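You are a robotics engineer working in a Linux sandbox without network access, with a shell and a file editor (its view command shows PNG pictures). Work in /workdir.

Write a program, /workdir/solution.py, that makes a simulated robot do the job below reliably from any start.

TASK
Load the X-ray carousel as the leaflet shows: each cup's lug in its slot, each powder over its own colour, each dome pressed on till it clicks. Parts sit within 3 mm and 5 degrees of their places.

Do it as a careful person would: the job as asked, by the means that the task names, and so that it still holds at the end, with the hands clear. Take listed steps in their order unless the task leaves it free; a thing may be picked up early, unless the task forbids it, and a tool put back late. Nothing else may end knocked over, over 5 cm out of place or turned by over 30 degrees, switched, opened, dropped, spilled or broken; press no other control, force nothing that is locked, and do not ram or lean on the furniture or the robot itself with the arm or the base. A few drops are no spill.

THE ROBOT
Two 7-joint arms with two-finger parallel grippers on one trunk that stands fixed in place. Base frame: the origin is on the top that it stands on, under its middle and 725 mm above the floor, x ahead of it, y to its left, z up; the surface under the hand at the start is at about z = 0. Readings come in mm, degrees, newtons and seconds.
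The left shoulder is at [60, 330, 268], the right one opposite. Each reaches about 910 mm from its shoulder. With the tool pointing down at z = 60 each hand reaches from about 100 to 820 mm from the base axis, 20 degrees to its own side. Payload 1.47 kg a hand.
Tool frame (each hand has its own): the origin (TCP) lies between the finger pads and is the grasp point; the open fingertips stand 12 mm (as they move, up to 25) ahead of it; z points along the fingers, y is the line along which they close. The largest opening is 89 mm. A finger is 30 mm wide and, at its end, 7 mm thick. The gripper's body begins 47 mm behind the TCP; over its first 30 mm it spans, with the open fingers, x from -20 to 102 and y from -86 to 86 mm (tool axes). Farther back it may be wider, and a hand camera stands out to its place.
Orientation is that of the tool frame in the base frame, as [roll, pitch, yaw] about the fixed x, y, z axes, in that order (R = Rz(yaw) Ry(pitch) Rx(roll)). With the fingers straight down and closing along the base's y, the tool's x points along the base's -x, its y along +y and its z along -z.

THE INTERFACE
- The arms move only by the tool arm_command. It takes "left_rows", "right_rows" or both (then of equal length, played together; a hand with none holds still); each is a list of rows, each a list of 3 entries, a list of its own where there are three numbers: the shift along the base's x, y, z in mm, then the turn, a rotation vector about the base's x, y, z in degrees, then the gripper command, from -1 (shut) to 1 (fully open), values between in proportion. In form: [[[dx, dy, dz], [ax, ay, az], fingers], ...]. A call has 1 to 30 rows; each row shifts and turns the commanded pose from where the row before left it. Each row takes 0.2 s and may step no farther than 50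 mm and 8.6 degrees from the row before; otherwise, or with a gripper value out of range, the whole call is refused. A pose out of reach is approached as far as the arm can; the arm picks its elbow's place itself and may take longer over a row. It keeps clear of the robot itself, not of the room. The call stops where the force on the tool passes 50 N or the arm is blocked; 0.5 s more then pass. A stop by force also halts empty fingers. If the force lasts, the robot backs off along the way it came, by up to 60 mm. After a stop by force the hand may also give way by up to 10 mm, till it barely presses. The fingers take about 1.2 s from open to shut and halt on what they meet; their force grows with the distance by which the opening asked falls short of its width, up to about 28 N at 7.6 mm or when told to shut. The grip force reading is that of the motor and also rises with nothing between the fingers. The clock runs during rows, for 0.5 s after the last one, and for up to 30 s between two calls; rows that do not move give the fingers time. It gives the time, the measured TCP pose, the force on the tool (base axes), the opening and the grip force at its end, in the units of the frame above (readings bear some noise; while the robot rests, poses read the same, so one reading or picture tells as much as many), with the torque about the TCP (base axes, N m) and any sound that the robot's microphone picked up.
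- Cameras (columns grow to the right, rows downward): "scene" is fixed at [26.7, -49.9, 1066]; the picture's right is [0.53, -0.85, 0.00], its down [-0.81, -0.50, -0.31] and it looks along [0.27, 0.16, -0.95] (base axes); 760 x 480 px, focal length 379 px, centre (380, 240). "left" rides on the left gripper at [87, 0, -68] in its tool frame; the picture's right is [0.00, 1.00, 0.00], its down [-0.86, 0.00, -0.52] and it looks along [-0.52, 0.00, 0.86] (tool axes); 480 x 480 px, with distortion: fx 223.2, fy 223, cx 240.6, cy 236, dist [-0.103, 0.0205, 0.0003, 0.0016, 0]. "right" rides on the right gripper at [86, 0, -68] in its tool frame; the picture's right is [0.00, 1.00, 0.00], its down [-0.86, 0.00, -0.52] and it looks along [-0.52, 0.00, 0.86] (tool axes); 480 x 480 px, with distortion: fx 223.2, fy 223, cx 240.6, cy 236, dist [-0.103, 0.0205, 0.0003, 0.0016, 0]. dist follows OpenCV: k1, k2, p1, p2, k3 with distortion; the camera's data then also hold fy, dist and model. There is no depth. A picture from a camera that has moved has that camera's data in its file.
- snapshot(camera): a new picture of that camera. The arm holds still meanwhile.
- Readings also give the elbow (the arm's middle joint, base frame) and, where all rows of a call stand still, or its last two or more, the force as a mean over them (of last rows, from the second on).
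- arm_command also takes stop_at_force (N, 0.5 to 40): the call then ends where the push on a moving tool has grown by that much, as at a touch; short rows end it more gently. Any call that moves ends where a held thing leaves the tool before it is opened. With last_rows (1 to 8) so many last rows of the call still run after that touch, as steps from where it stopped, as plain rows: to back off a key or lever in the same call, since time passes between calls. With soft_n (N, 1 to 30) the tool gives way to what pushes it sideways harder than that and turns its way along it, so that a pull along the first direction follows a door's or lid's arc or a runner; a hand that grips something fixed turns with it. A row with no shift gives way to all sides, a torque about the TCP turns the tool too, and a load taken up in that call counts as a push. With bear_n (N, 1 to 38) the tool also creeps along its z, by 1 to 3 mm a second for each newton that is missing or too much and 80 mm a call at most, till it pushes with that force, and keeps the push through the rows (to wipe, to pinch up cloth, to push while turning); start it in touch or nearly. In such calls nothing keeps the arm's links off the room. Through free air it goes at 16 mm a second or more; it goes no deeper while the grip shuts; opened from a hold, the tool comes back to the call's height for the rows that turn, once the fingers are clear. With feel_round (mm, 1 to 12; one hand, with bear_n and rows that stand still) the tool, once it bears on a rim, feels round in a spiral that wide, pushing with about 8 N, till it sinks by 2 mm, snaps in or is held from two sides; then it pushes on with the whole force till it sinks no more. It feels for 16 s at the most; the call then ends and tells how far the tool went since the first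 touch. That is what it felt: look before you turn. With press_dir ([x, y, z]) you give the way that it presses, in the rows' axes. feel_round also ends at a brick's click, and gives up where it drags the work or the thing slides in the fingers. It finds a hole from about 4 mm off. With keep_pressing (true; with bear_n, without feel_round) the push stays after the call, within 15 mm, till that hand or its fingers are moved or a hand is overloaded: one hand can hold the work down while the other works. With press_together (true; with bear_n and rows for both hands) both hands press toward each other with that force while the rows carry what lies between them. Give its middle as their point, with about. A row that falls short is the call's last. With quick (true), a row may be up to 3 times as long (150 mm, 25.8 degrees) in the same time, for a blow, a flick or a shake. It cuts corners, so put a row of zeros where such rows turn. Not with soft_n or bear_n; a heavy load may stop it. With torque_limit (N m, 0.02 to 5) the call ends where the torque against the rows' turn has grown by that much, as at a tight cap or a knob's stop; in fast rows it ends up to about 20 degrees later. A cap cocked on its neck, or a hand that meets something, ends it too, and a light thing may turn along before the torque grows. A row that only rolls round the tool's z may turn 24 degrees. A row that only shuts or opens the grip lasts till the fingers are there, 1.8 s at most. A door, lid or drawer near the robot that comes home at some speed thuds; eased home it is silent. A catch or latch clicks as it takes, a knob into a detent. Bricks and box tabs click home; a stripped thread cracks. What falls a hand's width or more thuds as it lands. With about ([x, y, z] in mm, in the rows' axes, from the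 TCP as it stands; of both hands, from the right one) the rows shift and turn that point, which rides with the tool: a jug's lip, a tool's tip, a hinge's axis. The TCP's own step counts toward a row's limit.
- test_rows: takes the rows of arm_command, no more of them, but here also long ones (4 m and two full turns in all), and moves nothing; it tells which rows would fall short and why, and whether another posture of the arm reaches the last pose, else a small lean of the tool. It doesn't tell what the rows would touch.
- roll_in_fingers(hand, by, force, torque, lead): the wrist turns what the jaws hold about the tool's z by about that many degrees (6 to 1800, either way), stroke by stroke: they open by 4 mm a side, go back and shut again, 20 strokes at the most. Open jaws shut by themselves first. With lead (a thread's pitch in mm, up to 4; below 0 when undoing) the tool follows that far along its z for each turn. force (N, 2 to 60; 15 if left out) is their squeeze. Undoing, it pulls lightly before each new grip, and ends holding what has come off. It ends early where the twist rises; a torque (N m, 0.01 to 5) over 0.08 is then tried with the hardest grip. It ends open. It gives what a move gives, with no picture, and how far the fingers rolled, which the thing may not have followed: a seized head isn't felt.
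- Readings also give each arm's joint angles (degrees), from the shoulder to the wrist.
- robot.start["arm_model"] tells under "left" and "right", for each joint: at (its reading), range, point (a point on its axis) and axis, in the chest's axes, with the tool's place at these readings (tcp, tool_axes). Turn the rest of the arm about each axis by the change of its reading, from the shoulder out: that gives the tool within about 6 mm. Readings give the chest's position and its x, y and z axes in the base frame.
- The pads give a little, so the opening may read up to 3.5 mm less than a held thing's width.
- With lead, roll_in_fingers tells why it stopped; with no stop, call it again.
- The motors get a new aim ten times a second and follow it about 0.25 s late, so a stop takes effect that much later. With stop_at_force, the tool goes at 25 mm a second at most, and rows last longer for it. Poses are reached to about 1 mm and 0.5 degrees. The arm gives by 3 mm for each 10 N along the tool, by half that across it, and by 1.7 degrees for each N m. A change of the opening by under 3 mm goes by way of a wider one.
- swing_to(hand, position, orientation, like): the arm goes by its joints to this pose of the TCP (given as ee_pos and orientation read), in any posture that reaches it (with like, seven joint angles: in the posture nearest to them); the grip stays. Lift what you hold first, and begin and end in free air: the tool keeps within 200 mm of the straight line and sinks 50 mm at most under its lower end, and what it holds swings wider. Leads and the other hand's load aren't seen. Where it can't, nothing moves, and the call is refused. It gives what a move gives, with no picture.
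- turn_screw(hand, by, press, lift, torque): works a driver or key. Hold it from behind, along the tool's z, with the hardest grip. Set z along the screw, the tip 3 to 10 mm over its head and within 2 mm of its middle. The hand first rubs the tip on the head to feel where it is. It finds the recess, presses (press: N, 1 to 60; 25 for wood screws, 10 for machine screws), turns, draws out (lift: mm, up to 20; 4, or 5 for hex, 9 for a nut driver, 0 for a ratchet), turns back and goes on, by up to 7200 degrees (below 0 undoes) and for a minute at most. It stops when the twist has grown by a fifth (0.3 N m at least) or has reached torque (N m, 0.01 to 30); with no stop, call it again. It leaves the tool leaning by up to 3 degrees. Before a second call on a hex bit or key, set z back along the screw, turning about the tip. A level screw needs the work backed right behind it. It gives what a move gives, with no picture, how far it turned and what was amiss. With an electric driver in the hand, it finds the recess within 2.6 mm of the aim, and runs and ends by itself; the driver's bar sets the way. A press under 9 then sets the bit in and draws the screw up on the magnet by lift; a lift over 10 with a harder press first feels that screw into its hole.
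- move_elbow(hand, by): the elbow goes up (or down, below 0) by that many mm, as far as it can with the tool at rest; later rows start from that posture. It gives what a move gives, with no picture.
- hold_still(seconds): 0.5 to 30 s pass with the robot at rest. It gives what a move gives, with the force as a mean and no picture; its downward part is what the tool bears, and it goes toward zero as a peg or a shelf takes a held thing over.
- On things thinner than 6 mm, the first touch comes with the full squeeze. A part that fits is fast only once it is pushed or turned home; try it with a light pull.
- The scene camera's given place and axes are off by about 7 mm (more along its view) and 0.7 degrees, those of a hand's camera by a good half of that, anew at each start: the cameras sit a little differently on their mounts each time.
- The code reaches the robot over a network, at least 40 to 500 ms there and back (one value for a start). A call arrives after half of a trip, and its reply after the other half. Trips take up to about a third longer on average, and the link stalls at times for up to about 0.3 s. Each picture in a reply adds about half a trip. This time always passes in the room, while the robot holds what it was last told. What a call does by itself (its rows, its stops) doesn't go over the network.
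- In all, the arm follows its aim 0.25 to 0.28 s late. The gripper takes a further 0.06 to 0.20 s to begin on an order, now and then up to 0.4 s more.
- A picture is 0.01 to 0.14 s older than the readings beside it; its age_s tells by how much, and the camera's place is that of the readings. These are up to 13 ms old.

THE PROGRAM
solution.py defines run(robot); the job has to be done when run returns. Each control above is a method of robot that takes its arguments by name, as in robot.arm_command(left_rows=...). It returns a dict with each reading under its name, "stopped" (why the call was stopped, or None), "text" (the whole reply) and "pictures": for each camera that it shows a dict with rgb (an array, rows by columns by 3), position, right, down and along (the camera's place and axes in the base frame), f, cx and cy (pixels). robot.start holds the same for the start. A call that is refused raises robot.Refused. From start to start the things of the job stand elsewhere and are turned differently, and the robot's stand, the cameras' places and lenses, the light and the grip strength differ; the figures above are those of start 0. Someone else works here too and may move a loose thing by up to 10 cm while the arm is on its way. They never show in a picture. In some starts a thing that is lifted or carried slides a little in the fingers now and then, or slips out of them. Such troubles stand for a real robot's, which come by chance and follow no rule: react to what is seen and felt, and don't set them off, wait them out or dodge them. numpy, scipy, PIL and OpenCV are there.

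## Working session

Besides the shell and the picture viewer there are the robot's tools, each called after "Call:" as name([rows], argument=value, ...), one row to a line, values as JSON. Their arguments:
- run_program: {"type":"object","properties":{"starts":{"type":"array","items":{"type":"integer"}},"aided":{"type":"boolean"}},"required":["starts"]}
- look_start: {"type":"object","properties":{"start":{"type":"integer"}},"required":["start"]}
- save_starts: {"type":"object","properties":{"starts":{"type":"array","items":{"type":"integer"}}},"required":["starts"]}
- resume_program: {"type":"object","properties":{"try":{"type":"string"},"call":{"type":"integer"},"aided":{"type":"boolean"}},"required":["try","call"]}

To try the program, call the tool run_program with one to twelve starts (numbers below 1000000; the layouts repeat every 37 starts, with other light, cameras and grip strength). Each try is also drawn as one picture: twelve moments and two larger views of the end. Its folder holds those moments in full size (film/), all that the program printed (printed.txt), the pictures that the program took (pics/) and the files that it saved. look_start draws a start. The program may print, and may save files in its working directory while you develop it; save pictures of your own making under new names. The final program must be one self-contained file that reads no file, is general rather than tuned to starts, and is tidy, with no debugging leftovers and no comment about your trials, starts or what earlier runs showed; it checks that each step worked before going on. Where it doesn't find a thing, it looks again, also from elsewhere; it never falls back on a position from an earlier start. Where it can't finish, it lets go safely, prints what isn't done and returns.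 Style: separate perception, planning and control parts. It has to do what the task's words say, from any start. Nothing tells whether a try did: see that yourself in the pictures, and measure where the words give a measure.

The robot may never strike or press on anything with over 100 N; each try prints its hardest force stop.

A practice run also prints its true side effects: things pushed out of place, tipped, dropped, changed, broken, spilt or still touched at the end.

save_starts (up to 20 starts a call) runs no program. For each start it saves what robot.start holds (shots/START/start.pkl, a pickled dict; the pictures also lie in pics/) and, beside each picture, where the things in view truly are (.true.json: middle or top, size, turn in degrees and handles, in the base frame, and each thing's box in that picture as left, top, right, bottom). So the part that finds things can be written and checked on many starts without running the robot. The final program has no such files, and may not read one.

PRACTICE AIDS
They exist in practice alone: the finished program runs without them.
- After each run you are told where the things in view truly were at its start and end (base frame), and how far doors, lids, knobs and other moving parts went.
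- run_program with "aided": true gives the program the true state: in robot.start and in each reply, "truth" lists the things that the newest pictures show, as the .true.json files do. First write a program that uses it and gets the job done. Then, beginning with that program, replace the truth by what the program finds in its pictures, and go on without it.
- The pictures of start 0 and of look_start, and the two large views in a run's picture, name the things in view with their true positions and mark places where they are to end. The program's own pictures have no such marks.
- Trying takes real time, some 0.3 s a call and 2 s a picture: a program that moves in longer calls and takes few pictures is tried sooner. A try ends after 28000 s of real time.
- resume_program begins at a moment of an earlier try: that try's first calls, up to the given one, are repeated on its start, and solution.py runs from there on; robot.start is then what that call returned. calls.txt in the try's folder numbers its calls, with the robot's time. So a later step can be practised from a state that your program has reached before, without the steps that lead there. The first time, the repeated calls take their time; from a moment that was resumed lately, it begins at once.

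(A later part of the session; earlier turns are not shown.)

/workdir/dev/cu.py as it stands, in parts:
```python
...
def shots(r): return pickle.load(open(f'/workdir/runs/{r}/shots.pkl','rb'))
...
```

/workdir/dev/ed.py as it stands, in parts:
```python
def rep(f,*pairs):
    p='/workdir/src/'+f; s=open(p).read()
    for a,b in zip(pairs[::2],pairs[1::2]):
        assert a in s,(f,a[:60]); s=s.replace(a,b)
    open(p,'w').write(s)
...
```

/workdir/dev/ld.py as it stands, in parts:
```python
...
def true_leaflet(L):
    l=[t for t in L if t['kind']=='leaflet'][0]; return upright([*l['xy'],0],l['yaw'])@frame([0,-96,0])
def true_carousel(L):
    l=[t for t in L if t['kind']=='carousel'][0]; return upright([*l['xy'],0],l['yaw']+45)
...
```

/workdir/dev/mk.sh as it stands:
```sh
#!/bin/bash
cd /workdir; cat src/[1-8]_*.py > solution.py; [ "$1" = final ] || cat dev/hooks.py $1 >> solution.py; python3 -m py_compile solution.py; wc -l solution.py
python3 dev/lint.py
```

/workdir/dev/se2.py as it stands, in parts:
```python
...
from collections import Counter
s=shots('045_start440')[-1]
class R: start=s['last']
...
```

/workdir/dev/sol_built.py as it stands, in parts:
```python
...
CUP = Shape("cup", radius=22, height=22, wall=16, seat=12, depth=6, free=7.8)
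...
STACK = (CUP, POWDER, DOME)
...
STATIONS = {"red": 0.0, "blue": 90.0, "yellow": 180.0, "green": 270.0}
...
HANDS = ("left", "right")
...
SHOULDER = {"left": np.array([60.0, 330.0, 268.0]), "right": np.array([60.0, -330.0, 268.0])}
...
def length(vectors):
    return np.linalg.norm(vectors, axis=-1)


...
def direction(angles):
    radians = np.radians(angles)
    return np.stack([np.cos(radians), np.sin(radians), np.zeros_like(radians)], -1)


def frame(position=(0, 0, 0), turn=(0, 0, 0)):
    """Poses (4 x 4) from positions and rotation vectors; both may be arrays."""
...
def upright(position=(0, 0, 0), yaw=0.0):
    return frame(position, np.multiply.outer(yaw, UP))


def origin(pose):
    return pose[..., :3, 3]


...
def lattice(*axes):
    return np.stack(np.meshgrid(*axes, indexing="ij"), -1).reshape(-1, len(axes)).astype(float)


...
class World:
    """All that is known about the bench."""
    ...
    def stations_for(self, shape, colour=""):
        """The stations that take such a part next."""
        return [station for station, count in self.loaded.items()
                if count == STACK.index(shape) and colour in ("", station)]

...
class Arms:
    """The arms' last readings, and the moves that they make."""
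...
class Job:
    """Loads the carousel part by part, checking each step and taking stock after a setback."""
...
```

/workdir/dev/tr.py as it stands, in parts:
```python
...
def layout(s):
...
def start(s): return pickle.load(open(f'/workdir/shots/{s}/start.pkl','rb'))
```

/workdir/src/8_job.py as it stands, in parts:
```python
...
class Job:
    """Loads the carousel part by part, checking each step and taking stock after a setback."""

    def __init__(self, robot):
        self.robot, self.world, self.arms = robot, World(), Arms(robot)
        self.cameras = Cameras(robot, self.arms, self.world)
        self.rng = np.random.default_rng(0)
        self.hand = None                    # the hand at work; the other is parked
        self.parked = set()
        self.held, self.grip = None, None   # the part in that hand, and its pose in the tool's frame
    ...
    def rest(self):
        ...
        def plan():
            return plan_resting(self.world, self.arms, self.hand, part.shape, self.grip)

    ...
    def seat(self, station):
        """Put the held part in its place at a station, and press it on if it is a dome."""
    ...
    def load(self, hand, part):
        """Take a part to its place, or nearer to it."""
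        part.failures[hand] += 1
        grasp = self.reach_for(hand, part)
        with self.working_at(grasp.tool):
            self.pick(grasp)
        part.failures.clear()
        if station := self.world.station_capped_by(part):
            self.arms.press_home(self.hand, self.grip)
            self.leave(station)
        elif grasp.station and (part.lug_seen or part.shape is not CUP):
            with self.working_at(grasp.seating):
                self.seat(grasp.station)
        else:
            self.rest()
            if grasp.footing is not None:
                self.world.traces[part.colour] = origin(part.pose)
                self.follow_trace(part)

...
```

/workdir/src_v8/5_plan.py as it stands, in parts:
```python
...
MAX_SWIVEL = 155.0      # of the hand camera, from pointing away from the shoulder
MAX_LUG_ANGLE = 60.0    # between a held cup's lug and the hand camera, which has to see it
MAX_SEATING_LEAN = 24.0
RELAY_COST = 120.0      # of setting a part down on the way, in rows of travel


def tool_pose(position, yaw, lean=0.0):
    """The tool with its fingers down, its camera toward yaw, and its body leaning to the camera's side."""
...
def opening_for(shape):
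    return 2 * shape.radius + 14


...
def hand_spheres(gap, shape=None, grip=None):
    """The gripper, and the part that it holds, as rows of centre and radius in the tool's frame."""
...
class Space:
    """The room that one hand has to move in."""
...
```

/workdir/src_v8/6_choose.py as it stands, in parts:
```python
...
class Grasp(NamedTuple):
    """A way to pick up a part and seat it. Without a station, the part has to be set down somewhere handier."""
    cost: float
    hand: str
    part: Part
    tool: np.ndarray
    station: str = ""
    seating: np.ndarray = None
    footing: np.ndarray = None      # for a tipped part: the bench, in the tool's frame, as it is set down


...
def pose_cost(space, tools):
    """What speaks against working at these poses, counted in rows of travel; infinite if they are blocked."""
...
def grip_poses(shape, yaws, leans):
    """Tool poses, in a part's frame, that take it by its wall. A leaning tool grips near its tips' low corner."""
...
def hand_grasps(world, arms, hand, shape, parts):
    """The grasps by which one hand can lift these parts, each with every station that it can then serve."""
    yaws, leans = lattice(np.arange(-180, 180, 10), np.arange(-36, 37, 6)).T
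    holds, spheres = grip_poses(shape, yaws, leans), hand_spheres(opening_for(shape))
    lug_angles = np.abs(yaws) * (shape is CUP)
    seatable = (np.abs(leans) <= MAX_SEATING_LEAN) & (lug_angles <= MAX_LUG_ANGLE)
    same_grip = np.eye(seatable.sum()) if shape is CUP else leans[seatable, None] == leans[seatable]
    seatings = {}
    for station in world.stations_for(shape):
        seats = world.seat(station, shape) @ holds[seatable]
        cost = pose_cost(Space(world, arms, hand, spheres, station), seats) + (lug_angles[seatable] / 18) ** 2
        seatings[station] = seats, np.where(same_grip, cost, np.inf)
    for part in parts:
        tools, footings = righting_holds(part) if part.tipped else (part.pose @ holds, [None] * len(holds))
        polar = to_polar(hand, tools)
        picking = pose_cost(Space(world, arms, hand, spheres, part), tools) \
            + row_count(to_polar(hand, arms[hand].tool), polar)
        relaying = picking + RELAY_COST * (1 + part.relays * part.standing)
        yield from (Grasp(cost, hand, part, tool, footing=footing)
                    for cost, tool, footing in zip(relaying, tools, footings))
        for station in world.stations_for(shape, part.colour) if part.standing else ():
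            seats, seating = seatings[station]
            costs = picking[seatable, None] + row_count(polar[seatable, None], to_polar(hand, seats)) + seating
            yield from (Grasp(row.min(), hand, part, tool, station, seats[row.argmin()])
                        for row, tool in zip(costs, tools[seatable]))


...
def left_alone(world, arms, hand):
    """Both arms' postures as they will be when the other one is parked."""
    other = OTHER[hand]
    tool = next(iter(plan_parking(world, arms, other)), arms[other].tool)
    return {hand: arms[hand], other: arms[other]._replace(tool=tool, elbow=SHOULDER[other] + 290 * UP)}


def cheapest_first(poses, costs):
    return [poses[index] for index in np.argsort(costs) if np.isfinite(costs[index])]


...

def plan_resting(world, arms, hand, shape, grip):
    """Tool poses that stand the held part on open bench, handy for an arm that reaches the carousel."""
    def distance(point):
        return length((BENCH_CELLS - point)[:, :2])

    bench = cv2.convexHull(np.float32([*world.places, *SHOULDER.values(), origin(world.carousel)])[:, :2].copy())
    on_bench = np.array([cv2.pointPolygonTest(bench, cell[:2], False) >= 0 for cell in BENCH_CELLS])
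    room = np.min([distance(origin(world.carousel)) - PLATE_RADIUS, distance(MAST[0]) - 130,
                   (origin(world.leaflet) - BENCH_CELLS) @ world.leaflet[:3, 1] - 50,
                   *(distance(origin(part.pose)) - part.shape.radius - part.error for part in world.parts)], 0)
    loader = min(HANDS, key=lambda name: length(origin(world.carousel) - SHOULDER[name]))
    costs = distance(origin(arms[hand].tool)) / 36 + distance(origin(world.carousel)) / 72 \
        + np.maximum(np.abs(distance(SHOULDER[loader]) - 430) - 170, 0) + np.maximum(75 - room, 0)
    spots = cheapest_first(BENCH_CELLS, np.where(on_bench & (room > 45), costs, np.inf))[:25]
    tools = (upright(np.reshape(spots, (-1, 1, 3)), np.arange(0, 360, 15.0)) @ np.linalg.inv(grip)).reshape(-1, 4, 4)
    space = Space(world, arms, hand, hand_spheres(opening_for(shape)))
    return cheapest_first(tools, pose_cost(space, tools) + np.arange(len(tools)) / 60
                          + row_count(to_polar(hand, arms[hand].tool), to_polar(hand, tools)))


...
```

```bash
cd /workdir/dev; cat > x.py <<'E'
from ed import *
rep('6_choose.py',
'''    seating: np.ndarray = None
''','''    seating: np.ndarray = None
    blind: bool = False             # for a cup: its lug will not face the camera
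''',
'''    """The grasps by which one hand can lift these parts, each with every station that it can then serve."""
''','''    """The grasps by which one hand can lift these parts, each with every station that it can then serve.

    A cup is seated blind only if its lug has been seen, and setting it down once has not made it any handier.
    """
''',
'''    seatable = (np.abs(leans) <= MAX_SEATING_LEAN) & (lug_angles <= MAX_LUG_ANGLE)
''','''    seatable, awkwardness = np.abs(leans) <= MAX_SEATING_LEAN, (lug_angles / 18) ** 2
    blind = lug_angles[seatable] > MAX_LUG_ANGLE
''',
'''        cost = pose_cost(Space(world, arms, hand, spheres, station), seats) + (lug_angles[seatable] / 18) ** 2
''','''        cost = pose_cost(Space(world, arms, hand, spheres, station), seats) \\
            + np.where(blind, RELAY_COST, awkwardness[seatable])
''',
'''        relaying = picking + RELAY_COST * (1 + part.relays * part.standing)
''','''        relaying = picking + RELAY_COST + part.relays * part.standing * (RELAY_COST + awkwardness)
''',
'''            yield from (Grasp(row.min(), hand, part, tool, station, seats[row.argmin()])
                        for row, tool in zip(costs, tools[seatable]))
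''','''            yield from (Grasp(row.min(), hand, part, tool, station, seats[row.argmin()], hidden)
                        for row, tool, hidden in zip(costs, tools[seatable], blind) if part.lug_seen or not hidden)
''')
rep('5_plan.py',"# between a held cup's lug and the hand camera, which has to see it","# between a held cup's lug and the hand camera, if that is to see it")
rep('8_job.py',"(part.lug_seen or part.shape is not CUP):","(part.lug_seen or grasp.blind or part.shape is not CUP):")
E
python3 x.py; cat > se3.py <<'E'
from sv import *
s=shots('045_start440')[-1]
class R: start=s['last']
arms=Arms(R); rng=np.random.default_rng(0)
yaws,leans=lattice(np.arange(-180,180,10),np.arange(-24,25,6)).T
out=[];N=0
for k in range(37):
    L=layout(k); w=World(); w.leaflet=true_leaflet(L); w.leaflet_error=14; c0=true_carousel(L)
    P=[np.r_[t['xy'],0] for t in L if t['kind'] not in('leaflet','carousel','box')]; w.places=P
    A={h:left_alone(w,arms,h) for h in HANDS}; n=0
    for _ in range(300):
        c=frame(rng.uniform(40,100)*direction(rng.uniform(0,360)))@c0@upright(yaw=rng.uniform(-15,15)); o=origin(c)
        g=[min(length((o-q)[:2]) for q in SHOULDER.values())-156,length(o)-140,(origin(w.leaflet)-o)@w.leaflet[:3,1]-92]
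        if min(length(o-p) for p in P)<112 or not 0<min(g)<25: continue
        w.carousel=c; ok=np.ones(2,bool); hs=sorted(HANDS,key=lambda h:length(o-SHOULDER[h]))
        for shape in STACK:
            w.loaded=dict.fromkeys(STATIONS,STACK.index(shape)+1)
            for st in STATIONS:
                f=lambda h:np.isfinite(pose_cost(Space(w,A[h],h,hand_spheres(opening_for(shape)),st),w.seat(st,shape)@grip_poses(shape,yaws,leans))).any()
                a=f(hs[0]); ok&=[a,a or f(hs[1])]
        n+=1;N+=1
        if not ok[0]: out.append((k,o[:2].round().astype(int).tolist(),np.round(g).tolist(),bool(ok[1])))
        if n==4: break
print(N,out)
E
time python3 se3.py; cd ..; dev/mk.sh
```

```text
116 [(23, [163, -210], [2.0, 126.0, 247.0], True), (35, [141, 178], [16.0, 87.0, 267.0], True), (35, [146, 179], [18.0, 90.0, 262.0], True)]
2276 solution.py
long lines: []
real	0m57.617s
user	0m50.893s
sys	0m6.890s
```

Call:
run_program(starts=[440], aided=true)

```text
start 440: the program ran to its end; ended at 367 s after 238 calls; force stops 0; side effects: none; picture: runs/046_start440/film.png
truly, at the start (base frame, mm): sample carousel middle [236.0, 125.0, 19.0], turned -96.0 degrees; sample cup middle [386.0, 291.0, 11.0], turned 155.0 degrees; blue powder sample middle [400.0, 201.0, 7.0], turned 120.0 degrees; sample cup middle [429.0, 498.0, 11.0], turned 4.0 degrees; red powder sample middle [383.0, 26.0, 7.0], turned -167.0 degrees; sample cup middle [313.0, 375.0, 11.0], turned -48.0 degrees; green powder sample middle [401.0, 107.0, 7.0], turned 70.0 degrees; sample cup middle [251.0, 550.0, 11.0], turned 82.0 degrees; yellow powder sample middle [242.0, -29.0, 7.0], turned -169.0 degrees; sample dome middle [243.0, 296.0, 12.0], turned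 -104.0 degrees; sample dome middle [204.0, 449.0, 12.0], turned -60.0 degrees; sample dome middle [414.0, -70.0, 12.0], turned -57.0 degrees; sample dome middle [362.0, -160.0, 12.0], turned -27.0 degrees; leaflet middle [606.0, 94.0, 133.0], turned -86.0 degrees; box of nitrile gloves middle [700.0, 630.0, 33.0], turned -86.0 degrees
truly, at the end (base frame, mm): sample carousel middle [236.0, 125.0, 19.0], turned -96.0 degrees; sample cup middle [200.0, 169.0, 23.0], turned 128.0 degrees; blue powder sample middle [277.0, 158.0, 36.0], turned 119.0 degrees; sample cup middle [192.0, 89.0, 23.0], turned -140.0 degrees; red powder sample middle [268.0, 84.0, 36.0], turned -156.0 degrees; sample cup middle [271.0, 81.0, 23.0], turned -50.0 degrees; green powder sample middle [195.0, 92.0, 36.0], turned 70.0 degrees; sample cup middle [280.0, 161.0, 23.0], turned 39.0 degrees; yellow powder sample middle [202.0, 166.0, 36.0], turned -161.0 degrees; sample dome middle [202.0, 166.0, 40.0], turned -105.0 degrees; sample dome middle [277.0, 158.0, 40.0], turned -81.0 degrees; sample dome middle [269.0, 84.0, 40.0], turned -58.0 degrees; sample dome middle [195.0, 92.0, 40.0], turned -47.0 degrees
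Setback: a dome is not where it was seen.
The carousel is loaded.
```

```bash
cd /workdir/dev; cat > x.py <<'E'
from ed import *
rep('6_choose.py',
'''def plan_resting(world, arms, hand, shape, grip):
    """Tool poses that stand the held part on open bench, handy for an arm that reaches the carousel."""
''','''def can_seat(world, arms, hand, part):
    """Whether there is any pose in which this hand can put the part in its place."""
    holds = grip_poses(part.shape, *GRIPS[np.abs(GRIPS[:, 1]) <= MAX_SEATING_LEAN].T)
    space = partial(Space, world, left_alone(world, arms, hand), hand, hand_spheres(opening_for(part.shape)))
    return any(np.isfinite(pose_cost(space(station), world.seat(station, part.shape) @ holds)).any()
               for station in world.stations_for(part.shape, part.colour))


def plan_resting(world, arms, hand, held, grip):
    """Tool poses that stand the held part on open bench, handy for the arm that is to seat it."""
''',
'''    loader = min(HANDS, key=lambda name: length(origin(world.carousel) - SHOULDER[name]))
''','''    loader = min([name for name in HANDS if can_seat(world, arms, name, held)] or HANDS,
                 key=lambda name: length(origin(world.carousel) - SHOULDER[name]))
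''',
'''    space = Space(world, arms, hand, hand_spheres(opening_for(shape)))
    return cheapest_first(tools''','''    space = Space(world, arms, hand, hand_spheres(opening_for(held.shape)))
    return cheapest_first(tools''',
"yaws, leans = lattice(np.arange(-180, 180, 10), np.arange(-36, 37, 6)).T","yaws, leans = GRIPS.T")
rep('5_plan.py',"in rows of travel\n\n","in rows of travel\nGRIPS = lattice(np.arange(-180, 180, 10), np.arange(-36, 37, 6))    # the tool's yaws and leans to choose from\n\n")
rep('8_job.py',"plan_resting(self.world, self.arms, self.hand, part.shape, self.grip)","plan_resting(self.world, self.arms, self.hand, part, self.grip)")
E
python3 x.py; cd ..; dev/mk.sh; grep -n -m1 -B14 -A6 SETBACK runs/045_start440/log.txt | cut -c1-110; sed -n 10,24p runs/045_start440/calls.txt | cut -c1-100
```

```text
2286 solution.py
long lines: []
5-   #4 t15.3 arm_c r n8  [ 337.2 -491.   359.3] [-179.9   -0.2   90.2] F [-0.3 -0.5  0.5] gap 89.0 J [  -2  -
6-   #5 t16.4 move_ r n0  [ 337.1 -490.9  359.1] [-179.9   -0.2   90.2] F [0.  0.2 0.5] gap 89.0 J [ -17  -30 
7-calibrate left
8-   #7 t21.9 arm_c l n22  [246.  150.6 127.8] [179.7   0.1  71.3] F [-0.1  0.  -0.1] gap 89.0 J [ 20 -39  26 
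9-   #8 t23.0 move_ l n0  [246.4 150.4 128. ] [179.8   0.1  71.2] F [ 0.7 -0.7  1. ] gap 89.0 J [ 29 -37  16 1
10-   #9 snap 0 left
11-   #11 t28.9 arm_c l n19  [253.9 100.8  90.2] [-179.9    0.   -49.9] F [0.3 0.2 0.4] gap 89.0 J [ 51 -19  -
12-   #12 snap 1 left
13-   #14 t32.5 arm_c l n9  [222.4 106.9  96.3] [-179.7    0.1  -94.6] F [-0.2  0.8 -0.2] gap 89.0 J [ 61 -26 
14-   #15 t34.9 arm_c l n9  [193.2 114.2 103.4] [ 180.    -0.1 -139.5] F [0.1 0.8 0. ] gap 89.0 J [ 70 -34 -14
15-   #16 t37.1 arm_c l n8  [170.8 123.4 110.1] [ 179.9   -0.2 -177. ] F [ 0.1 -0.4  0.1] gap 89.0 J [  79  -4
16-   #17 t38.1 move_ l n0  [170.7 123.3 110.4] [ 179.9   -0.2 -177. ] F [ 0.3  0.4 -0.4] gap 89.0 J [  71  -4
17-   #18 snap 2 left
18-   #19 snap 3 scene
19:SETBACK in calibrate the views of the carousel do not agree
20-recover left
21-   #20 snap 4 left
22-reach_for =========== left cup [303.  375.6   0. ] yaw -48.4 tilt 0.0 real 69 | d[235,292]e17s9 gp[408,103]
23-calibrate left
24-   #22 t43.7 arm_c l n3  [174.6  96.3 131.2] [-179.9    0.1 -179.1] F [0.8 0.4 0.3] gap 89.0 J [  74  -36  
25-   #23 snap 5 left
10 24.5 s test_rows
11 28.9 s arm_command
12 29.0 s snapshot
13 30.1 s test_rows
14 32.5 s arm_command
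15 34.9 s arm_command
16 37.1 s arm_command
17 38.1 s move_elbow
18 38.2 s snapshot
19 39.2 s snapshot
20 40.8 s snapshot
21 42.5 s test_rows
22 43.7 s arm_command
23 43.8 s snapshot
24 45.6 s test_rows
```

```bash
cd /workdir; cat > dev/resume.py <<'E'
_run2 = run
def run(robot):
    robot.start['pictures'] = {c: robot.snapshot(camera=c)['pictures'][c] for c in ('left', 'right', 'scene')}
    _run2(robot)
E
dev/mk.sh dev/resume.py
```

```text
2290 solution.py
long lines: []
```

Call:
resume_program(try="045_start440", call=17, aided=true)

```text
start 440: the program ran to its end; ended at 454 s after 279 calls; force stops 0; side effects: none; picture: runs/047_start440/film.png
truly, at the start (base frame, mm): sample carousel middle [236.0, 125.0, 19.0], turned -96.0 degrees; sample cup middle [386.0, 291.0, 11.0], turned 155.0 degrees; blue powder sample middle [400.0, 201.0, 7.0], turned 120.0 degrees; sample cup middle [429.0, 498.0, 11.0], turned 4.0 degrees; red powder sample middle [383.0, 26.0, 7.0], turned -167.0 degrees; sample cup middle [313.0, 375.0, 11.0], turned -48.0 degrees; green powder sample middle [401.0, 107.0, 7.0], turned 70.0 degrees; sample cup middle [251.0, 550.0, 11.0], turned 82.0 degrees; yellow powder sample middle [242.0, -29.0, 7.0], turned -169.0 degrees; sample dome middle [243.0, 296.0, 12.0], turned -104.0 degrees; sample dome middle [204.0, 449.0, 12.0], turned -60.0 degrees; sample dome middle [414.0, -70.0, 12.0], turned -57.0 degrees; sample dome middle [362.0, -160.0, 12.0], turned -27.0 degrees; leaflet middle [606.0, 94.0, 133.0], turned -86.0 degrees; box of nitrile gloves middle [700.0, 630.0, 33.0], turned -86.0 degrees
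truly, at the end (base frame, mm): sample carousel middle [177.0, 172.0, 19.0], turned -83.0 degrees; sample cup middle [221.0, 137.0, 23.0], turned -37.0 degrees; blue powder sample middle [209.0, 215.0, 36.0], turned 122.0 degrees; sample cup middle [211.0, 218.0, 23.0], turned 52.0 degrees; red powder sample middle [218.0, 139.0, 36.0], turned -153.0 degrees; sample cup middle [142.0, 128.0, 23.0], turned -127.0 degrees; green powder sample middle [144.0, 130.0, 36.0], turned 103.0 degrees; sample cup middle [131.0, 207.0, 23.0], turned 141.0 degrees; yellow powder sample middle [134.0, 206.0, 36.0], turned -178.0 degrees; sample dome middle [209.0, 215.0, 40.0], turned -111.0 degrees; sample dome middle [134.0, 205.0, 40.0], turned -69.0 degrees; sample dome middle [218.0, 140.0, 40.0], turned -55.0 degrees; sample dome middle [144.0, 131.0, 40.0], turned -35.0 degrees
The carousel is loaded.
```

```bash
cd /workdir; grep -v "^   #" runs/047_start440/log.txt | grep -A8 -m1 "reach_for -> yellow" | cut -c1-170; dev/mk.sh; rm -rf src_v8; cp -r src src_v8; df -h /workdir | tail -1
```

```text
  reach_for -> yellow cost 137 [275.4 524.5   0. ] yaw 74.6 tilt 0.0 tool [288.7  41.5  35.4  63.1 -24. ] | TRUE sample cup err [0.5 0.3 0. ] yaw 74.0 tilt 0
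  pick -> [-11.4, 0.0, 34.54] pitch 23.9 spin 33.6
  check_grip -> True [-11.4, 0.0, 34.54] pitch 23.9 spin 33.3| TRUE sample cup err [0.5 0.  0.3] yaw 143.0 tilt 0
insert yellow (0,) carousel [176.8 173.    0. ] yaw -37.7 tilt 0.0
  touch_down -> off [ 0.1 -0.3  4.3]
  insert -> True
leave left
reach_for =========== left red powder [385.   27.1   0. ] yaw 0.0 tilt 0.0 real 147 | yp[242,-4]e5s8 d[403,-70]e31s8 bp[403,208]e19s7 gp[402,108]e4s8 rp[385,27]e6s8 d[350
calibrate left
2286 solution.py
long lines: []
/dev/vda        252G   17G   65G  21% /
```

Call:
run_program(starts=[441,442,443,444,445,446,447,448,449,450,451,452], aided=true)

```text
start 441: the program ran to its end; ended at 531 s after 278 calls; force stops 0; side effects: none; picture: runs/048_start441/film.png
truly, at the start (base frame, mm): sample carousel middle [241.0, 122.0, 19.0], turned 4.0 degrees; sample cup middle [431.0, 229.0, 11.0], turned 165.0 degrees; blue powder sample middle [340.0, -146.0, 7.0], turned -148.0 degrees; sample cup middle [197.0, 407.0, 11.0], turned 93.0 degrees; red powder sample middle [104.0, -48.0, 7.0], turned 4.0 degrees; sample cup middle [283.0, 428.0, 11.0], turned -141.0 degrees; green powder sample middle [178.0, -192.0, 7.0], turned -98.0 degrees; sample cup middle [260.0, 280.0, 11.0], turned 32.0 degrees; yellow powder sample middle [377.0, 167.0, 7.0], turned 77.0 degrees; sample dome middle [360.0, 331.0, 12.0], turned 138.0 degrees; sample dome middle [97.0, 449.0, 12.0], turned 36.0 degrees; sample dome middle [407.0, -16.0, 12.0], turned 10.0 degrees; sample dome middle [541.0, -259.0, 12.0], turned -43.0 degrees; leaflet middle [601.0, 151.0, 133.0], turned -96.0 degrees; box of nitrile gloves middle [700.0, 580.0, 33.0], turned -86.0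 degrees
truly, at the end (base frame, mm): sample carousel middle [242.0, 122.0, 19.0], turned 4.0 degrees; sample cup middle [205.0, 78.0, 23.0], turned -133.0 degrees; blue powder sample middle [202.0, 156.0, 36.0], turned -160.0 degrees; sample cup middle [199.0, 159.0, 23.0], turned 139.0 degrees; red powder sample middle [276.0, 162.0, 36.0], turned 2.0 degrees; sample cup middle [284.0, 85.0, 23.0], turned -40.0 degrees; green powder sample middle [281.0, 87.0, 36.0], turned -90.0 degrees; sample cup middle [279.0, 165.0, 23.0], turned 50.0 degrees; yellow powder sample middle [207.0, 81.0, 36.0], turned 66.0 degrees; sample dome middle [276.0, 162.0, 40.0], turned 136.0 degrees; sample dome middle [202.0, 156.0, 40.0], turned 5.0 degrees; sample dome middle [281.0, 87.0, 40.0], turned 19.0 degrees; sample dome middle [207.0, 81.0, 40.0], turned -25.0 degrees
Setback: a cup is not where it was seen.
The carousel is loaded.

start 442: the program ran to its end; ended at 445 s after 270 calls; force stops 0; side effects: none; picture: runs/048_start442/film.png
truly, at the start (base frame, mm): sample carousel middle [205.0, 101.0, 19.0], turned 17.0 degrees; sample cup middle [412.0, 7.0, 11.0], turned -168.0 degrees; blue powder sample middle [331.0, -226.0, 7.0], turned -173.0 degrees; sample cup middle [428.0, 108.0, 11.0], turned -132.0 degrees; red powder sample middle [318.0, -115.0, 7.0], turned 36.0 degrees; sample cup middle [547.0, 347.0, 11.0], turned -163.0 degrees; green powder sample middle [558.0, -333.0, 7.0], turned -147.0 degrees; sample cup middle [323.0, 335.0, 11.0], turned 165.0 degrees; yellow powder sample middle [473.0, -376.0, 7.0], turned -157.0 degrees; sample dome middle [188.0, 294.0, 12.0], turned 137.0 degrees; sample dome middle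 [440.0, 416.0, 12.0], turned 93.0 degrees; sample dome middle [232.0, -147.0, 12.0], turned -10.0 degrees; sample dome middle [400.0, -230.0, 12.0], turned -155.0 degrees; leaflet middle [596.0, -71.0, 133.0], turned -90.0 degrees
truly, at the end (base frame, mm): sample carousel middle [205.0, 101.0, 19.0], turned 17.0 degrees; sample cup middle [255.0, 74.0, 23.0], turned -28.0 degrees; blue powder sample middle [158.0, 126.0, 36.0], turned -170.0 degrees; sample cup middle [179.0, 51.0, 23.0], turned -119.0 degrees; red powder sample middle [231.0, 148.0, 36.0], turned 27.0 degrees; sample cup middle [155.0, 128.0, 23.0], turned 152.0 degrees; green powder sample middle [252.0, 75.0, 36.0], turned -84.0 degrees; sample cup middle [232.0, 151.0, 23.0], turned 62.0 degrees; yellow powder sample middle [180.0, 54.0, 36.0], turned -135.0 degrees; sample dome middle [158.0, 126.0, 40.0], turned 129.0 degrees; sample dome middle [231.0, 148.0, 40.0], turned 84.0 degrees; sample dome middle [252.0, 75.0, 40.0], turned 3.0 degrees; sample dome middle [180.0, 54.0, 40.0], turned -144.0 degrees
The carousel is loaded.

start 443: the program ran to its end; ended at 408 s after 265 calls; force stops 0; side effects: none; picture: runs/048_start443/film.png
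truly, at the start (base frame, mm): sample carousel middle [210.0, 94.0, 19.0], turned 0.0 degrees; sample cup middle [279.0, 259.0, 11.0], turned 41.0 degrees; blue powder sample middle [257.0, -96.0, 7.0], turned -8.0 degrees; sample cup middle [280.0, 436.0, 11.0], turned 115.0 degrees; red powder sample middle [92.0, -35.0, 7.0], turned 107.0 degrees; sample cup middle [-21.0, 202.0, 11.0], turned -30.0 degrees; green powder sample middle [376.0, 28.0, 7.0], turned 137.0 degrees; sample cup middle [162.0, 558.0, 11.0], turned 7.0 degrees; yellow powder sample middle [61.0, 72.0, 7.0], turned -151.0 degrees; sample dome middle [279.0, 571.0, 12.0], turned -21.0 degrees; sample dome middle [398.0, 478.0, 12.0], turned -12.0 degrees; sample dome middle [207.0, -186.0, 12.0], turned -163.0 degrees; sample dome middle [435.0, -238.0, 12.0], turned -100.0 degrees; leaflet middle [574.0, 132.0, 133.0], turned -82.0 degrees; box of nitrile gloves middle [650.0, 580.0, 33.0], turned -86.0 degrees
truly, at the end (base frame, mm): sample carousel middle [210.0, 94.0, 19.0], turned 0.0 degrees; sample cup middle [250.0, 134.0, 23.0], turned 44.0 degrees; blue powder sample middle [172.0, 131.0, 36.0], turned -3.0 degrees; sample cup middle [169.0, 134.0, 23.0], turned 136.0 degrees; red powder sample middle [247.0, 131.0, 36.0], turned 101.0 degrees; sample cup middle [170.0, 54.0, 23.0], turned -134.0 degrees; green powder sample middle [248.0, 56.0, 36.0], turned 143.0 degrees; sample cup middle [250.0, 53.0, 23.0], turned -44.0 degrees; yellow powder sample middle [173.0, 56.0, 36.0], turned 133.0 degrees; sample dome middle [247.0, 132.0, 40.0], turned -27.0 degrees; sample dome middle [172.0, 131.0, 40.0], turned -37.0 degrees; sample dome middle [173.0, 57.0, 40.0], turned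 -168.0 degrees; sample dome middle [247.0, 56.0, 40.0], turned -106.0 degrees
The carousel is loaded.

start 444: the program ran to its end; ended at 593 s after 319 calls; force stops 0; side effects: none; picture: runs/048_start444/film.png
truly, at the start (base frame, mm): sample carousel middle [272.0, 173.0, 19.0], turned -142.0 degrees; sample cup middle [133.0, 424.0, 11.0], turned 86.0 degrees; blue powder sample middle [320.0, -86.0, 7.0], turned -103.0 degrees; sample cup middle [358.0, 371.0, 11.0], turned -8.0 degrees; red powder sample middle [454.0, -151.0, 7.0], turned 129.0 degrees; sample cup middle [452.0, 374.0, 11.0], turned 93.0 degrees; green powder sample middle [216.0, -209.0, 7.0], turned 126.0 degrees; sample cup middle [240.0, 402.0, 11.0], turned -17.0 degrees; yellow powder sample middle [265.0, 329.0, 7.0], turned 9.0 degrees; sample dome middle [578.0, 531.0, 12.0], turned 172.0 degrees; sample dome middle [380.0, 588.0, 12.0], turned 174.0 degrees; sample dome middle [170.0, 0.0, 12.0], turned 20.0 degrees; sample dome middle [427.0, 4.0, 12.0], turned 27.0 degrees; leaflet middle [618.0, 120.0, 133.0], turned -94.0 degrees
truly, at the end (base frame, mm): sample carousel middle [272.0, 173.0, 19.0], turned -143.0 degrees; sample cup middle [215.0, 181.0, 23.0], turned 172.0 degrees; blue powder sample middle [323.0, 167.0, 36.0], turned -78.0 degrees; sample cup middle [327.0, 166.0, 23.0], turned -9.0 degrees; red powder sample middle [264.0, 121.0, 36.0], turned 131.0 degrees; sample cup middle [279.0, 230.0, 23.0], turned 81.0 degrees; green powder sample middle [219.0, 181.0, 36.0], turned 124.0 degrees; sample cup middle [264.0, 117.0, 23.0], turned -98.0 degrees; yellow powder sample middle [279.0, 226.0, 36.0], turned 11.0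 degrees; sample dome middle [264.0, 121.0, 40.0], turned 124.0 degrees; sample dome middle [279.0, 226.0, 40.0], turned 157.0 degrees; sample dome middle [219.0, 180.0, 40.0], turned 13.0 degrees; sample dome middle [324.0, 166.0, 40.0], turned 29.0 degrees
Setback: stopped in row 9 (left hand): the held thing left the tool.
Setback: a cup is not where it was seen.
Setback: stopped in row 10 (left hand): the held thing left the tool.
The carousel is loaded.

start 445: the program ran to its end; ended at 440 s after 278 calls; force stops 0; side effects: none; picture: runs/048_start445/film.png
truly, at the start (base frame, mm): sample carousel middle [242.0, 100.0, 19.0], turned 59.0 degrees; sample cup middle [67.0, 223.0, 11.0], turned 35.0 degrees; blue powder sample middle [264.0, -120.0, 7.0], turned 128.0 degrees; sample cup middle [357.0, 344.0, 11.0], turned -125.0 degrees; red powder sample middle [327.0, -189.0, 7.0], turned 123.0 degrees; sample cup middle [439.0, 244.0, 11.0], turned 14.0 degrees; green powder sample middle [95.0, -167.0, 7.0], turned -109.0 degrees; sample cup middle [454.0, 595.0, 11.0], turned 142.0 degrees; yellow powder sample middle [418.0, -49.0, 7.0], turned 162.0 degrees; sample dome middle [485.0, 451.0, 12.0], turned 157.0 degrees; sample dome middle [291.0, 505.0, 12.0], turned -78.0 degrees; sample dome middle [247.0, -253.0, 12.0], turned -113.0 degrees; sample dome middle [549.0, -281.0, 12.0], turned 152.0 degrees; leaflet middle [597.0, 86.0, 133.0], turned -94.0 degrees
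truly, at the end (base frame, mm): sample carousel middle [243.0, 100.0, 19.0], turned 58.0 degrees; sample cup middle [230.0, 154.0, 23.0], turned 103.0 degrees; blue powder sample middle [191.0, 87.0, 36.0], turned 121.0 degrees; sample cup middle [256.0, 44.0, 23.0], turned -77.0 degrees; red powder sample middle [230.0, 151.0, 36.0], turned 116.0 degrees; sample cup middle [298.0, 113.0, 23.0], turned 14.0 degrees; green powder sample middle [293.0, 112.0, 36.0], turned -125.0 degrees; sample cup middle [188.0, 87.0, 23.0], turned -169.0 degrees; yellow powder sample middle [255.0, 48.0, 36.0], turned 145.0 degrees; sample dome middle [230.0, 151.0, 40.0], turned 141.0 degrees; sample dome middle [294.0, 112.0, 40.0], turned -95.0 degrees; sample dome middle [191.0, 87.0, 40.0], turned -131.0 degrees; sample dome middle [255.0, 48.0, 40.0], turned 144.0 degrees
The carousel is loaded.

start 446: the program ran to its end; ended at 557 s after 294 calls; force stops 0; side effects: none; picture: runs/048_start446/film.png
truly, at the start (base frame, mm): sample carousel middle [304.0, -71.0, 19.0], turned -79.0 degrees; sample cup middle [105.0, -171.0, 11.0], turned 88.0 degrees; blue powder sample middle [361.0, -306.0, 7.0], turned -167.0 degrees; sample cup middle [183.0, 415.0, 11.0], turned -167.0 degrees; red powder sample middle [242.0, -409.0, 7.0], turned -93.0 degrees; sample cup middle [189.0, 297.0, 11.0], turned 166.0 degrees; green powder sample middle [256.0, -338.0, 7.0], turned -25.0 degrees; sample cup middle [230.0, 85.0, 11.0], turned 64.0 degrees; yellow powder sample middle [78.0, -37.0, 7.0], turned -7.0 degrees; sample dome middle [338.0, 217.0, 12.0], turned -88.0 degrees; sample dome middle [519.0, 263.0, 12.0], turned 27.0 degrees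; sample dome middle [340.0, -388.0, 12.0], turned -163.0 degrees; sample dome middle [245.0, -230.0, 12.0], turned -125.0 degrees; leaflet middle [583.0, -92.0, 133.0], turned -85.0 degrees; box of nitrile gloves middle [650.0, 430.0, 33.0], turned -86.0 degrees
truly, at the end (base frame, mm): sample carousel middle [304.0, -71.0, 19.0], turned -79.0 degrees; sample cup middle [257.0, -40.0, 23.0], turned 145.0 degrees; blue powder sample middle [333.0, -28.0, 36.0], turned -158.0 degrees; sample cup middle [272.0, -118.0, 23.0], turned -123.0 degrees; red powder sample middle [348.0, -101.0, 36.0], turned -77.0 degrees; sample cup middle [351.0, -103.0, 23.0], turned -34.0 degrees; green powder sample middle [274.0, -115.0, 36.0], turned -9.0 degrees; sample cup middle [335.0, -25.0, 23.0], turned 55.0 degrees; yellow powder sample middle [261.0, -42.0, 36.0], turned 9.0 degrees; sample dome middle [333.0, -28.0, 40.0], turned -82.0 degrees; sample dome middle [260.0, -42.0, 40.0], turned 7.0 degrees; sample dome middle [274.0, -115.0, 40.0], turned -147.0 degrees; sample dome middle [348.0, -101.0, 40.0], turned -128.0 degrees; box of nitrile gloves middle [650.0, 430.0, 33.0], turned -86.0 degrees
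Setback: a cup is not where it was seen.
Setback: stopped in row 6 (left hand): the held thing left the tool.
The carousel is loaded.

start 447: the program ran to its end; ended at 523 s after 283 calls; force stops 0; side effects: none; picture: runs/048_start447/film.png
truly, at the start (base frame, mm): sample carousel middle [269.0, -117.0, 19.0], turned -91.0 degrees; sample cup middle [124.0, 19.0, 11.0], turned -93.0 degrees; blue powder sample middle [388.0, -346.0, 7.0], turned 64.0 degrees; sample cup middle [94.0, 111.0, 11.0], turned 107.0 degrees; sample cup middle [225.0, 61.0, 11.0], turned 118.0 degrees; green powder sample middle [299.0, -401.0, 7.0], turned 122.0 degrees; sample cup middle [375.0, 176.0, 11.0], turned 37.0 degrees; yellow powder sample middle [268.0, -546.0, 7.0], turned 17.0 degrees; sample dome middle [455.0, 346.0, 12.0], turned 107.0 degrees; sample dome middle [353.0, 322.0, 12.0], turned 170.0 degrees; sample dome middle [187.0, -293.0, 12.0], turned -101.0 degrees; sample dome middle [467.0, -183.0, 12.0], turned 180.0 degrees; leaflet middle [628.0, -31.0, 133.0], turned -87.0 degrees
truly, at the end (base frame, mm): sample carousel middle [269.0, -117.0, 19.0], turned -91.0 degrees; sample cup middle [227.0, -157.0, 23.0], turned -135.0 degrees; blue powder sample middle [307.0, -80.0, 36.0], turned 79.0 degrees; sample cup middle [229.0, -77.0, 23.0], turned 134.0 degrees; red powder sample middle [306.0, -156.0, 36.0], turned -6.0 degrees; sample cup middle [310.0, -78.0, 23.0], turned 45.0 degrees; green powder sample middle [230.0, -154.0, 36.0], turned 136.0 degrees; sample cup middle [308.0, -159.0, 23.0], turned -45.0 degrees; yellow powder sample middle [232.0, -80.0, 36.0], turned 32.0 degrees; sample dome middle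 [307.0, -81.0, 40.0], turned 111.0 degrees; sample dome middle [231.0, -80.0, 40.0], turned 165.0 degrees; sample dome middle [230.0, -154.0, 40.0], turned -97.0 degrees; sample dome middle [306.0, -156.0, 40.0], turned -176.0 degrees
Setback: the right hand has no free way.
The carousel is loaded.

start 448: the program ran to its end; ended at 427 s after 261 calls; force stops 0; side effects: none; picture: runs/048_start448/film.png
truly, at the start (base frame, mm): sample carousel middle [468.0, -240.0, 19.0], turned -144.0 degrees; sample cup middle [299.0, -160.0, 11.0], turned 6.0 degrees; blue powder sample middle [637.0, -409.0, 7.0], turned 45.0 degrees; sample cup middle [231.0, -203.0, 11.0], turned -54.0 degrees; red powder sample middle [584.0, -431.0, 7.0], turned 46.0 degrees; sample cup middle [116.0, 221.0, 11.0], turned 49.0 degrees; green powder sample middle [360.0, -533.0, 7.0], turned 69.0 degrees; yellow powder sample middle [569.0, -339.0, 7.0], turned -121.0 degrees; sample dome middle [252.0, 20.0, 12.0], turned -17.0 degrees; sample dome middle [235.0, -98.0, 12.0], turned -75.0 degrees; sample dome middle [612.0, -535.0, 12.0], turned 6.0 degrees; sample dome middle [365.0, -428.0, 12.0], turned 179.0 degrees; leaflet middle [594.0, 0.0, 133.0], turned -44.0 degrees
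truly, at the end (base frame, mm): sample carousel middle [468.0, -240.0, 19.0], turned -144.0 degrees; sample cup middle [476.0, -185.0, 23.0], turned 82.0 degrees; blue powder sample middle [520.0, -250.0, 36.0], turned 45.0 degrees; sample cup middle [524.0, -250.0, 23.0], turned -9.0 degrees; red powder sample middle [459.0, -292.0, 36.0], turned 47.0 degrees; sample cup middle [458.0, -296.0, 23.0], turned -99.0 degrees; green powder sample middle [415.0, -233.0, 36.0], turned 79.0 degrees; sample cup middle [411.0, -232.0, 23.0], turned 172.0 degrees; yellow powder sample middle [476.0, -189.0, 36.0], turned -110.0 degrees; sample dome middle [459.0, -292.0, 40.0], turned -16.0 degrees; sample dome middle [476.0, -189.0, 40.0], turned -64.0 degrees; sample dome middle [520.0, -249.0, 40.0], turned 6.0 degrees; sample dome middle [415.0, -232.0, 40.0], turned 179.0 degrees; box of nitrile gloves middle [297.0, 410.0, 33.0], turned -41.0 degrees; leaflet middle [594.0, 0.0, 133.0], turned -44.0 degrees
Setback: the right hand did not get hold of the cup.
The carousel is loaded.

start 449: the program ran to its end; ended at 692 s after 344 calls; force stops 0; side effects: none; picture: runs/048_start449/film.png
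truly, at the start (base frame, mm): sample carousel middle [346.0, 186.0, 19.0], turned -142.0 degrees; sample cup middle [320.0, 367.0, 11.0], turned -45.0 degrees; blue powder sample middle [286.0, -3.0, 7.0], turned -134.0 degrees; sample cup middle [188.0, 665.0, 11.0], turned 32.0 degrees; red powder sample middle [375.0, 24.0, 7.0], turned -1.0 degrees; sample cup middle [169.0, 124.0, 11.0], turned 139.0 degrees; green powder sample middle [148.0, -104.0, 7.0], turned 45.0 degrees; sample cup middle [109.0, 474.0, 11.0], turned -4.0 degrees; yellow powder sample middle [379.0, -157.0, 7.0], turned 5.0 degrees; sample dome middle [352.0, 463.0, 12.0], turned -3.0 degrees; sample dome middle [363.0, 638.0, 12.0], turned 70.0 degrees; sample dome middle [455.0, -4.0, 12.0], turned -32.0 degrees; sample dome middle [266.0, -160.0, 12.0], turned 173.0 degrees; leaflet middle [628.0, 144.0, 133.0], turned -96.0 degrees
truly, at the end (base frame, mm): sample carousel middle [347.0, 187.0, 19.0], turned -143.0 degrees; sample cup middle [403.0, 179.0, 23.0], turned -9.0 degrees; blue powder sample middle [399.0, 179.0, 36.0], turned -132.0 degrees; sample cup middle [355.0, 243.0, 23.0], turned 82.0 degrees; red powder sample middle [339.0, 135.0, 36.0], turned 1.0 degrees; sample cup middle [290.0, 194.0, 23.0], turned 172.0 degrees; green powder sample middle [293.0, 194.0, 36.0], turned 49.0 degrees; sample cup middle [338.0, 131.0, 23.0], turned -98.0 degrees; yellow powder sample middle [354.0, 239.0, 36.0], turned 7.0 degrees; sample dome middle [354.0, 239.0, 40.0], turned 0.0 degrees; sample dome middle [399.0, 180.0, 40.0], turned 16.0 degrees; sample dome middle [339.0, 134.0, 40.0], turned -29.0 degrees; sample dome middle [294.0, 194.0, 40.0], turned 161.0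 degrees
Setback: stopped in row 14 (left hand): the held thing left the tool.
Setback: stopped in row 5 (left hand): the held thing left the tool.
Setback: a cup is not where it was seen.
Setback: stopped in row 10 (left hand): the held thing left the tool.
Setback: stopped in row 10 (left hand): the held thing left the tool.
The carousel is loaded.

start 450: the program ran to its end; ended at 516 s after 257 calls; force stops 0; side effects: none; picture: runs/048_start450/film.png
truly, at the start (base frame, mm): sample carousel middle [338.0, 237.0, 19.0], turned -102.0 degrees; sample cup middle [305.0, 442.0, 11.0], turned -4.0 degrees; blue powder sample middle [161.0, 326.0, 7.0], turned 89.0 degrees; sample cup middle [503.0, 475.0, 11.0], turned -58.0 degrees; red powder sample middle [97.0, -16.0, 7.0], turned -162.0 degrees; sample cup middle [394.0, 396.0, 11.0], turned -24.0 degrees; green powder sample middle [147.0, 169.0, 7.0], turned 65.0 degrees; sample cup middle [280.0, 545.0, 11.0], turned -103.0 degrees; yellow powder sample middle [336.0, 38.0, 7.0], turned 36.0 degrees; sample dome middle [209.0, 417.0, 12.0], turned -58.0 degrees; sample dome middle [338.0, 685.0, 12.0], turned -3.0 degrees; sample dome middle [442.0, -80.0, 12.0], turned -128.0 degrees; sample dome middle [267.0, -145.0, 12.0], turned 179.0 degrees; leaflet middle [591.0, 190.0, 133.0], turned -97.0 degrees
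truly, at the end (base frame, mm): sample carousel middle [337.0, 237.0, 19.0], turned -102.0 degrees; sample cup middle [385.0, 268.0, 23.0], turned 33.0 degrees; blue powder sample middle [382.0, 266.0, 36.0], turned 92.0 degrees; sample cup middle [290.0, 207.0, 23.0], turned -148.0 degrees; red powder sample middle [367.0, 192.0, 36.0], turned -170.0 degrees; sample cup middle [368.0, 189.0, 23.0], turned -59.0 degrees; green powder sample middle [292.0, 209.0, 36.0], turned 68.0 degrees; sample cup middle [307.0, 286.0, 23.0], turned 123.0 degrees; yellow powder sample middle [309.0, 283.0, 36.0], turned 19.0 degrees; sample dome middle [309.0, 282.0, 40.0], turned -65.0 degrees; sample dome middle [382.0, 266.0, 40.0], turned -11.0 degrees; sample dome middle [366.0, 192.0, 40.0], turned -136.0 degrees; sample dome middle [293.0, 209.0, 40.0], turned -178.0 degrees
The carousel is loaded.

start 451: the program ran to its end; ended at 355 s after 192 calls; force stops 0; side effects: none; picture: runs/048_start451/film.png
truly, at the start (base frame, mm): sample carousel middle [368.0, -162.0, 19.0], turned -143.0 degrees; sample cup middle [486.0, -306.0, 11.0], turned -135.0 degrees; blue powder sample middle [633.0, -213.0, 7.0], turned 151.0 degrees; sample cup middle [218.0, -250.0, 11.0], turned -14.0 degrees; red powder sample middle [619.0, -395.0, 7.0], turned -79.0 degrees; sample cup middle [251.0, -34.0, 11.0], turned 15.0 degrees; green powder sample middle [223.0, -341.0, 7.0], turned -63.0 degrees; sample cup middle [129.0, -91.0, 11.0], turned 8.0 degrees; yellow powder sample middle [489.0, -572.0, 7.0], turned 127.0 degrees; sample dome middle [37.0, 102.0, 12.0], turned 94.0 degrees; sample dome middle [170.0, -6.0, 12.0], turned 108.0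 degrees; sample dome middle [438.0, -385.0, 12.0], turned 84.0 degrees; sample dome middle [676.0, -462.0, 12.0], turned 60.0 degrees; leaflet middle [508.0, 85.0, 133.0], turned -47.0 degrees
truly, at the end (base frame, mm): sample carousel middle [368.0, -162.0, 19.0], turned -143.0 degrees; sample cup middle [361.0, -219.0, 23.0], turned -98.0 degrees; blue powder sample middle [421.0, -169.0, 36.0], turned 167.0 degrees; sample cup middle [312.0, -155.0, 23.0], turned 172.0 degrees; red powder sample middle [361.0, -216.0, 36.0], turned -77.0 degrees; sample cup middle [376.0, -107.0, 23.0], turned 81.0 degrees; green powder sample middle [244.0, -346.0, 15.0], turned -143.0 degrees; sample cup middle [425.0, -169.0, 23.0], turned -8.0 degrees; yellow powder sample middle [376.0, -110.0, 36.0], turned 129.0 degrees; sample dome middle [37.0, 102.0, 12.0], turned 94.0 degrees; sample dome middle [170.0, -6.0, 12.0], turned 108.0 degrees; sample dome middle [438.0, -385.0, 12.0], turned 84.0 degrees; sample dome middle [676.0, -462.0, 12.0], turned 60.0 degrees; leaflet middle [508.0, 85.0, 133.0], turned -47.0 degrees; box of nitrile gloves middle [297.0, 410.0, 33.0], turned -41.0 degrees
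Setback: the right hand did not get hold of the blue powder.
Setback: stopped in row 1 (right hand): the held thing left the tool.
Not done: the dome at red, the dome at blue, the dome at yellow, the powder at green, the dome at green.
CRASH .py", line 1487, in hand_grasps
    relaying = picking + RELAY_COST + part.relays * part.standing * (RELAY_COST + awkwardness)
               ~~~~~~~~~~~~~~~~~~~~~^~~~~~~~~~~~~~~~~~~~~~~~~~~~~~~~~~~~~~~~~~~~~~~~~~~~~~~~~~
ValueError: operands could not be broadcast together with shapes (5,) (468,)

start 452: the program ran to its end; ended at 468 s after 269 calls; force stops 0; side effects: none; picture: runs/048_start452/film.png
truly, at the start (base frame, mm): sample carousel middle [384.0, -230.0, 19.0], turned 178.0 degrees; sample cup middle [137.0, -130.0, 11.0], turned 44.0 degrees; blue powder sample middle [338.0, -61.0, 7.0], turned 1.0 degrees; sample cup middle [353.0, 176.0, 11.0], turned -65.0 degrees; red powder sample middle [156.0, -476.0, 7.0], turned 83.0 degrees; sample cup middle [357.0, 309.0, 11.0], turned 160.0 degrees; green powder sample middle [199.0, -243.0, 7.0], turned 100.0 degrees; sample cup middle [102.0, 58.0, 11.0], turned -84.0 degrees; yellow powder sample middle [461.0, -368.0, 7.0], turned 8.0 degrees; sample dome middle [408.0, -56.0, 12.0], turned -151.0 degrees; sample dome middle [140.0, 169.0, 12.0], turned 92.0 degrees; sample dome middle [324.0, -404.0, 12.0], turned -144.0 degrees; sample dome middle [438.0, -507.0, 12.0], turned -69.0 degrees; leaflet middle [600.0, -115.0, 133.0], turned -88.0 degrees
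truly, at the end (base frame, mm): sample carousel middle [384.0, -230.0, 19.0], turned 178.0 degrees; sample cup middle [345.0, -188.0, 23.0], turned 132.0 degrees; blue powder sample middle [420.0, -268.0, 36.0], turned 4.0 degrees; sample cup middle [425.0, -191.0, 23.0], turned 42.0 degrees; red powder sample middle [344.0, -265.0, 36.0], turned 86.0 degrees; sample cup middle [342.0, -268.0, 23.0], turned -137.0 degrees; green powder sample middle [348.0, -191.0, 36.0], turned 104.0 degrees; sample cup middle [422.0, -271.0, 23.0], turned -48.0 degrees; yellow powder sample middle [423.0, -194.0, 36.0], turned 11.0 degrees; sample dome middle [423.0, -194.0, 40.0], turned -149.0 degrees; sample dome middle [348.0, -191.0, 40.0], turned 115.0 degrees; sample dome middle [345.0, -266.0, 40.0], turned -131.0 degrees; sample dome middle [420.0, -268.0, 40.0], turned -75.0 degrees
The carousel is loaded.
```

```bash
cd /workdir/dev; cat > x.py <<'E'
from ed import *
rep('6_choose.py',"picking + RELAY_COST + part.relays * part.standing * (RELAY_COST + awkwardness)","picking + RELAY_COST + (part.relays * (RELAY_COST + awkwardness) if part.standing else 0)")
E
python3 x.py; cd ..; grep -n "def standing" -B1 -A8 src/1_geometry.py; cat dev/resume.py > dev/resume2.py; cat >> dev/resume2.py <<'E'
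_init0 = Job.__init__
def _init1(self, r):
    _init0(self, r); self.world.loaded.update(red=2, blue=2, yellow=2, green=1)
Job.__init__ = _init1
E
dev/mk.sh dev/resume2.py; tail -32 runs/048_start451/log.txt | grep "#1[89]" | cut -c1-100 | tail -4
```

```text
184-    @property
185:    def standing(self):
186-        """Whether it stands on the bench, rather than lies on something."""
187-        return origin(self.pose)[2] < 0.5
188-
189-    @property
190-    def tipped(self):
191-        """Whether it stands on its edge or on its head."""
192-        return tilt_of(self.pose) > 60
193-
2294 solution.py
long lines: []
   #188 t346.6 arm_c r n19  [ 302.1 -381.9  109.6] [-179.9    0.1 -127. ] F [0.4 0.1 0.3] gap 88.2 J
   #189 t347.8 move_ r n0  [ 302.1 -381.8  109.5] [-179.9    0.1 -127. ] F [-0.6 -0.1  0.1] gap 88.2
   #190 snap 41 right
   #192 t354.6 arm_c r n12  [ 217.9 -607.2  298.7] [ 179.8   -0.1 -120. ] F [0.5 0.2 0.7] gap 88.2 J
```

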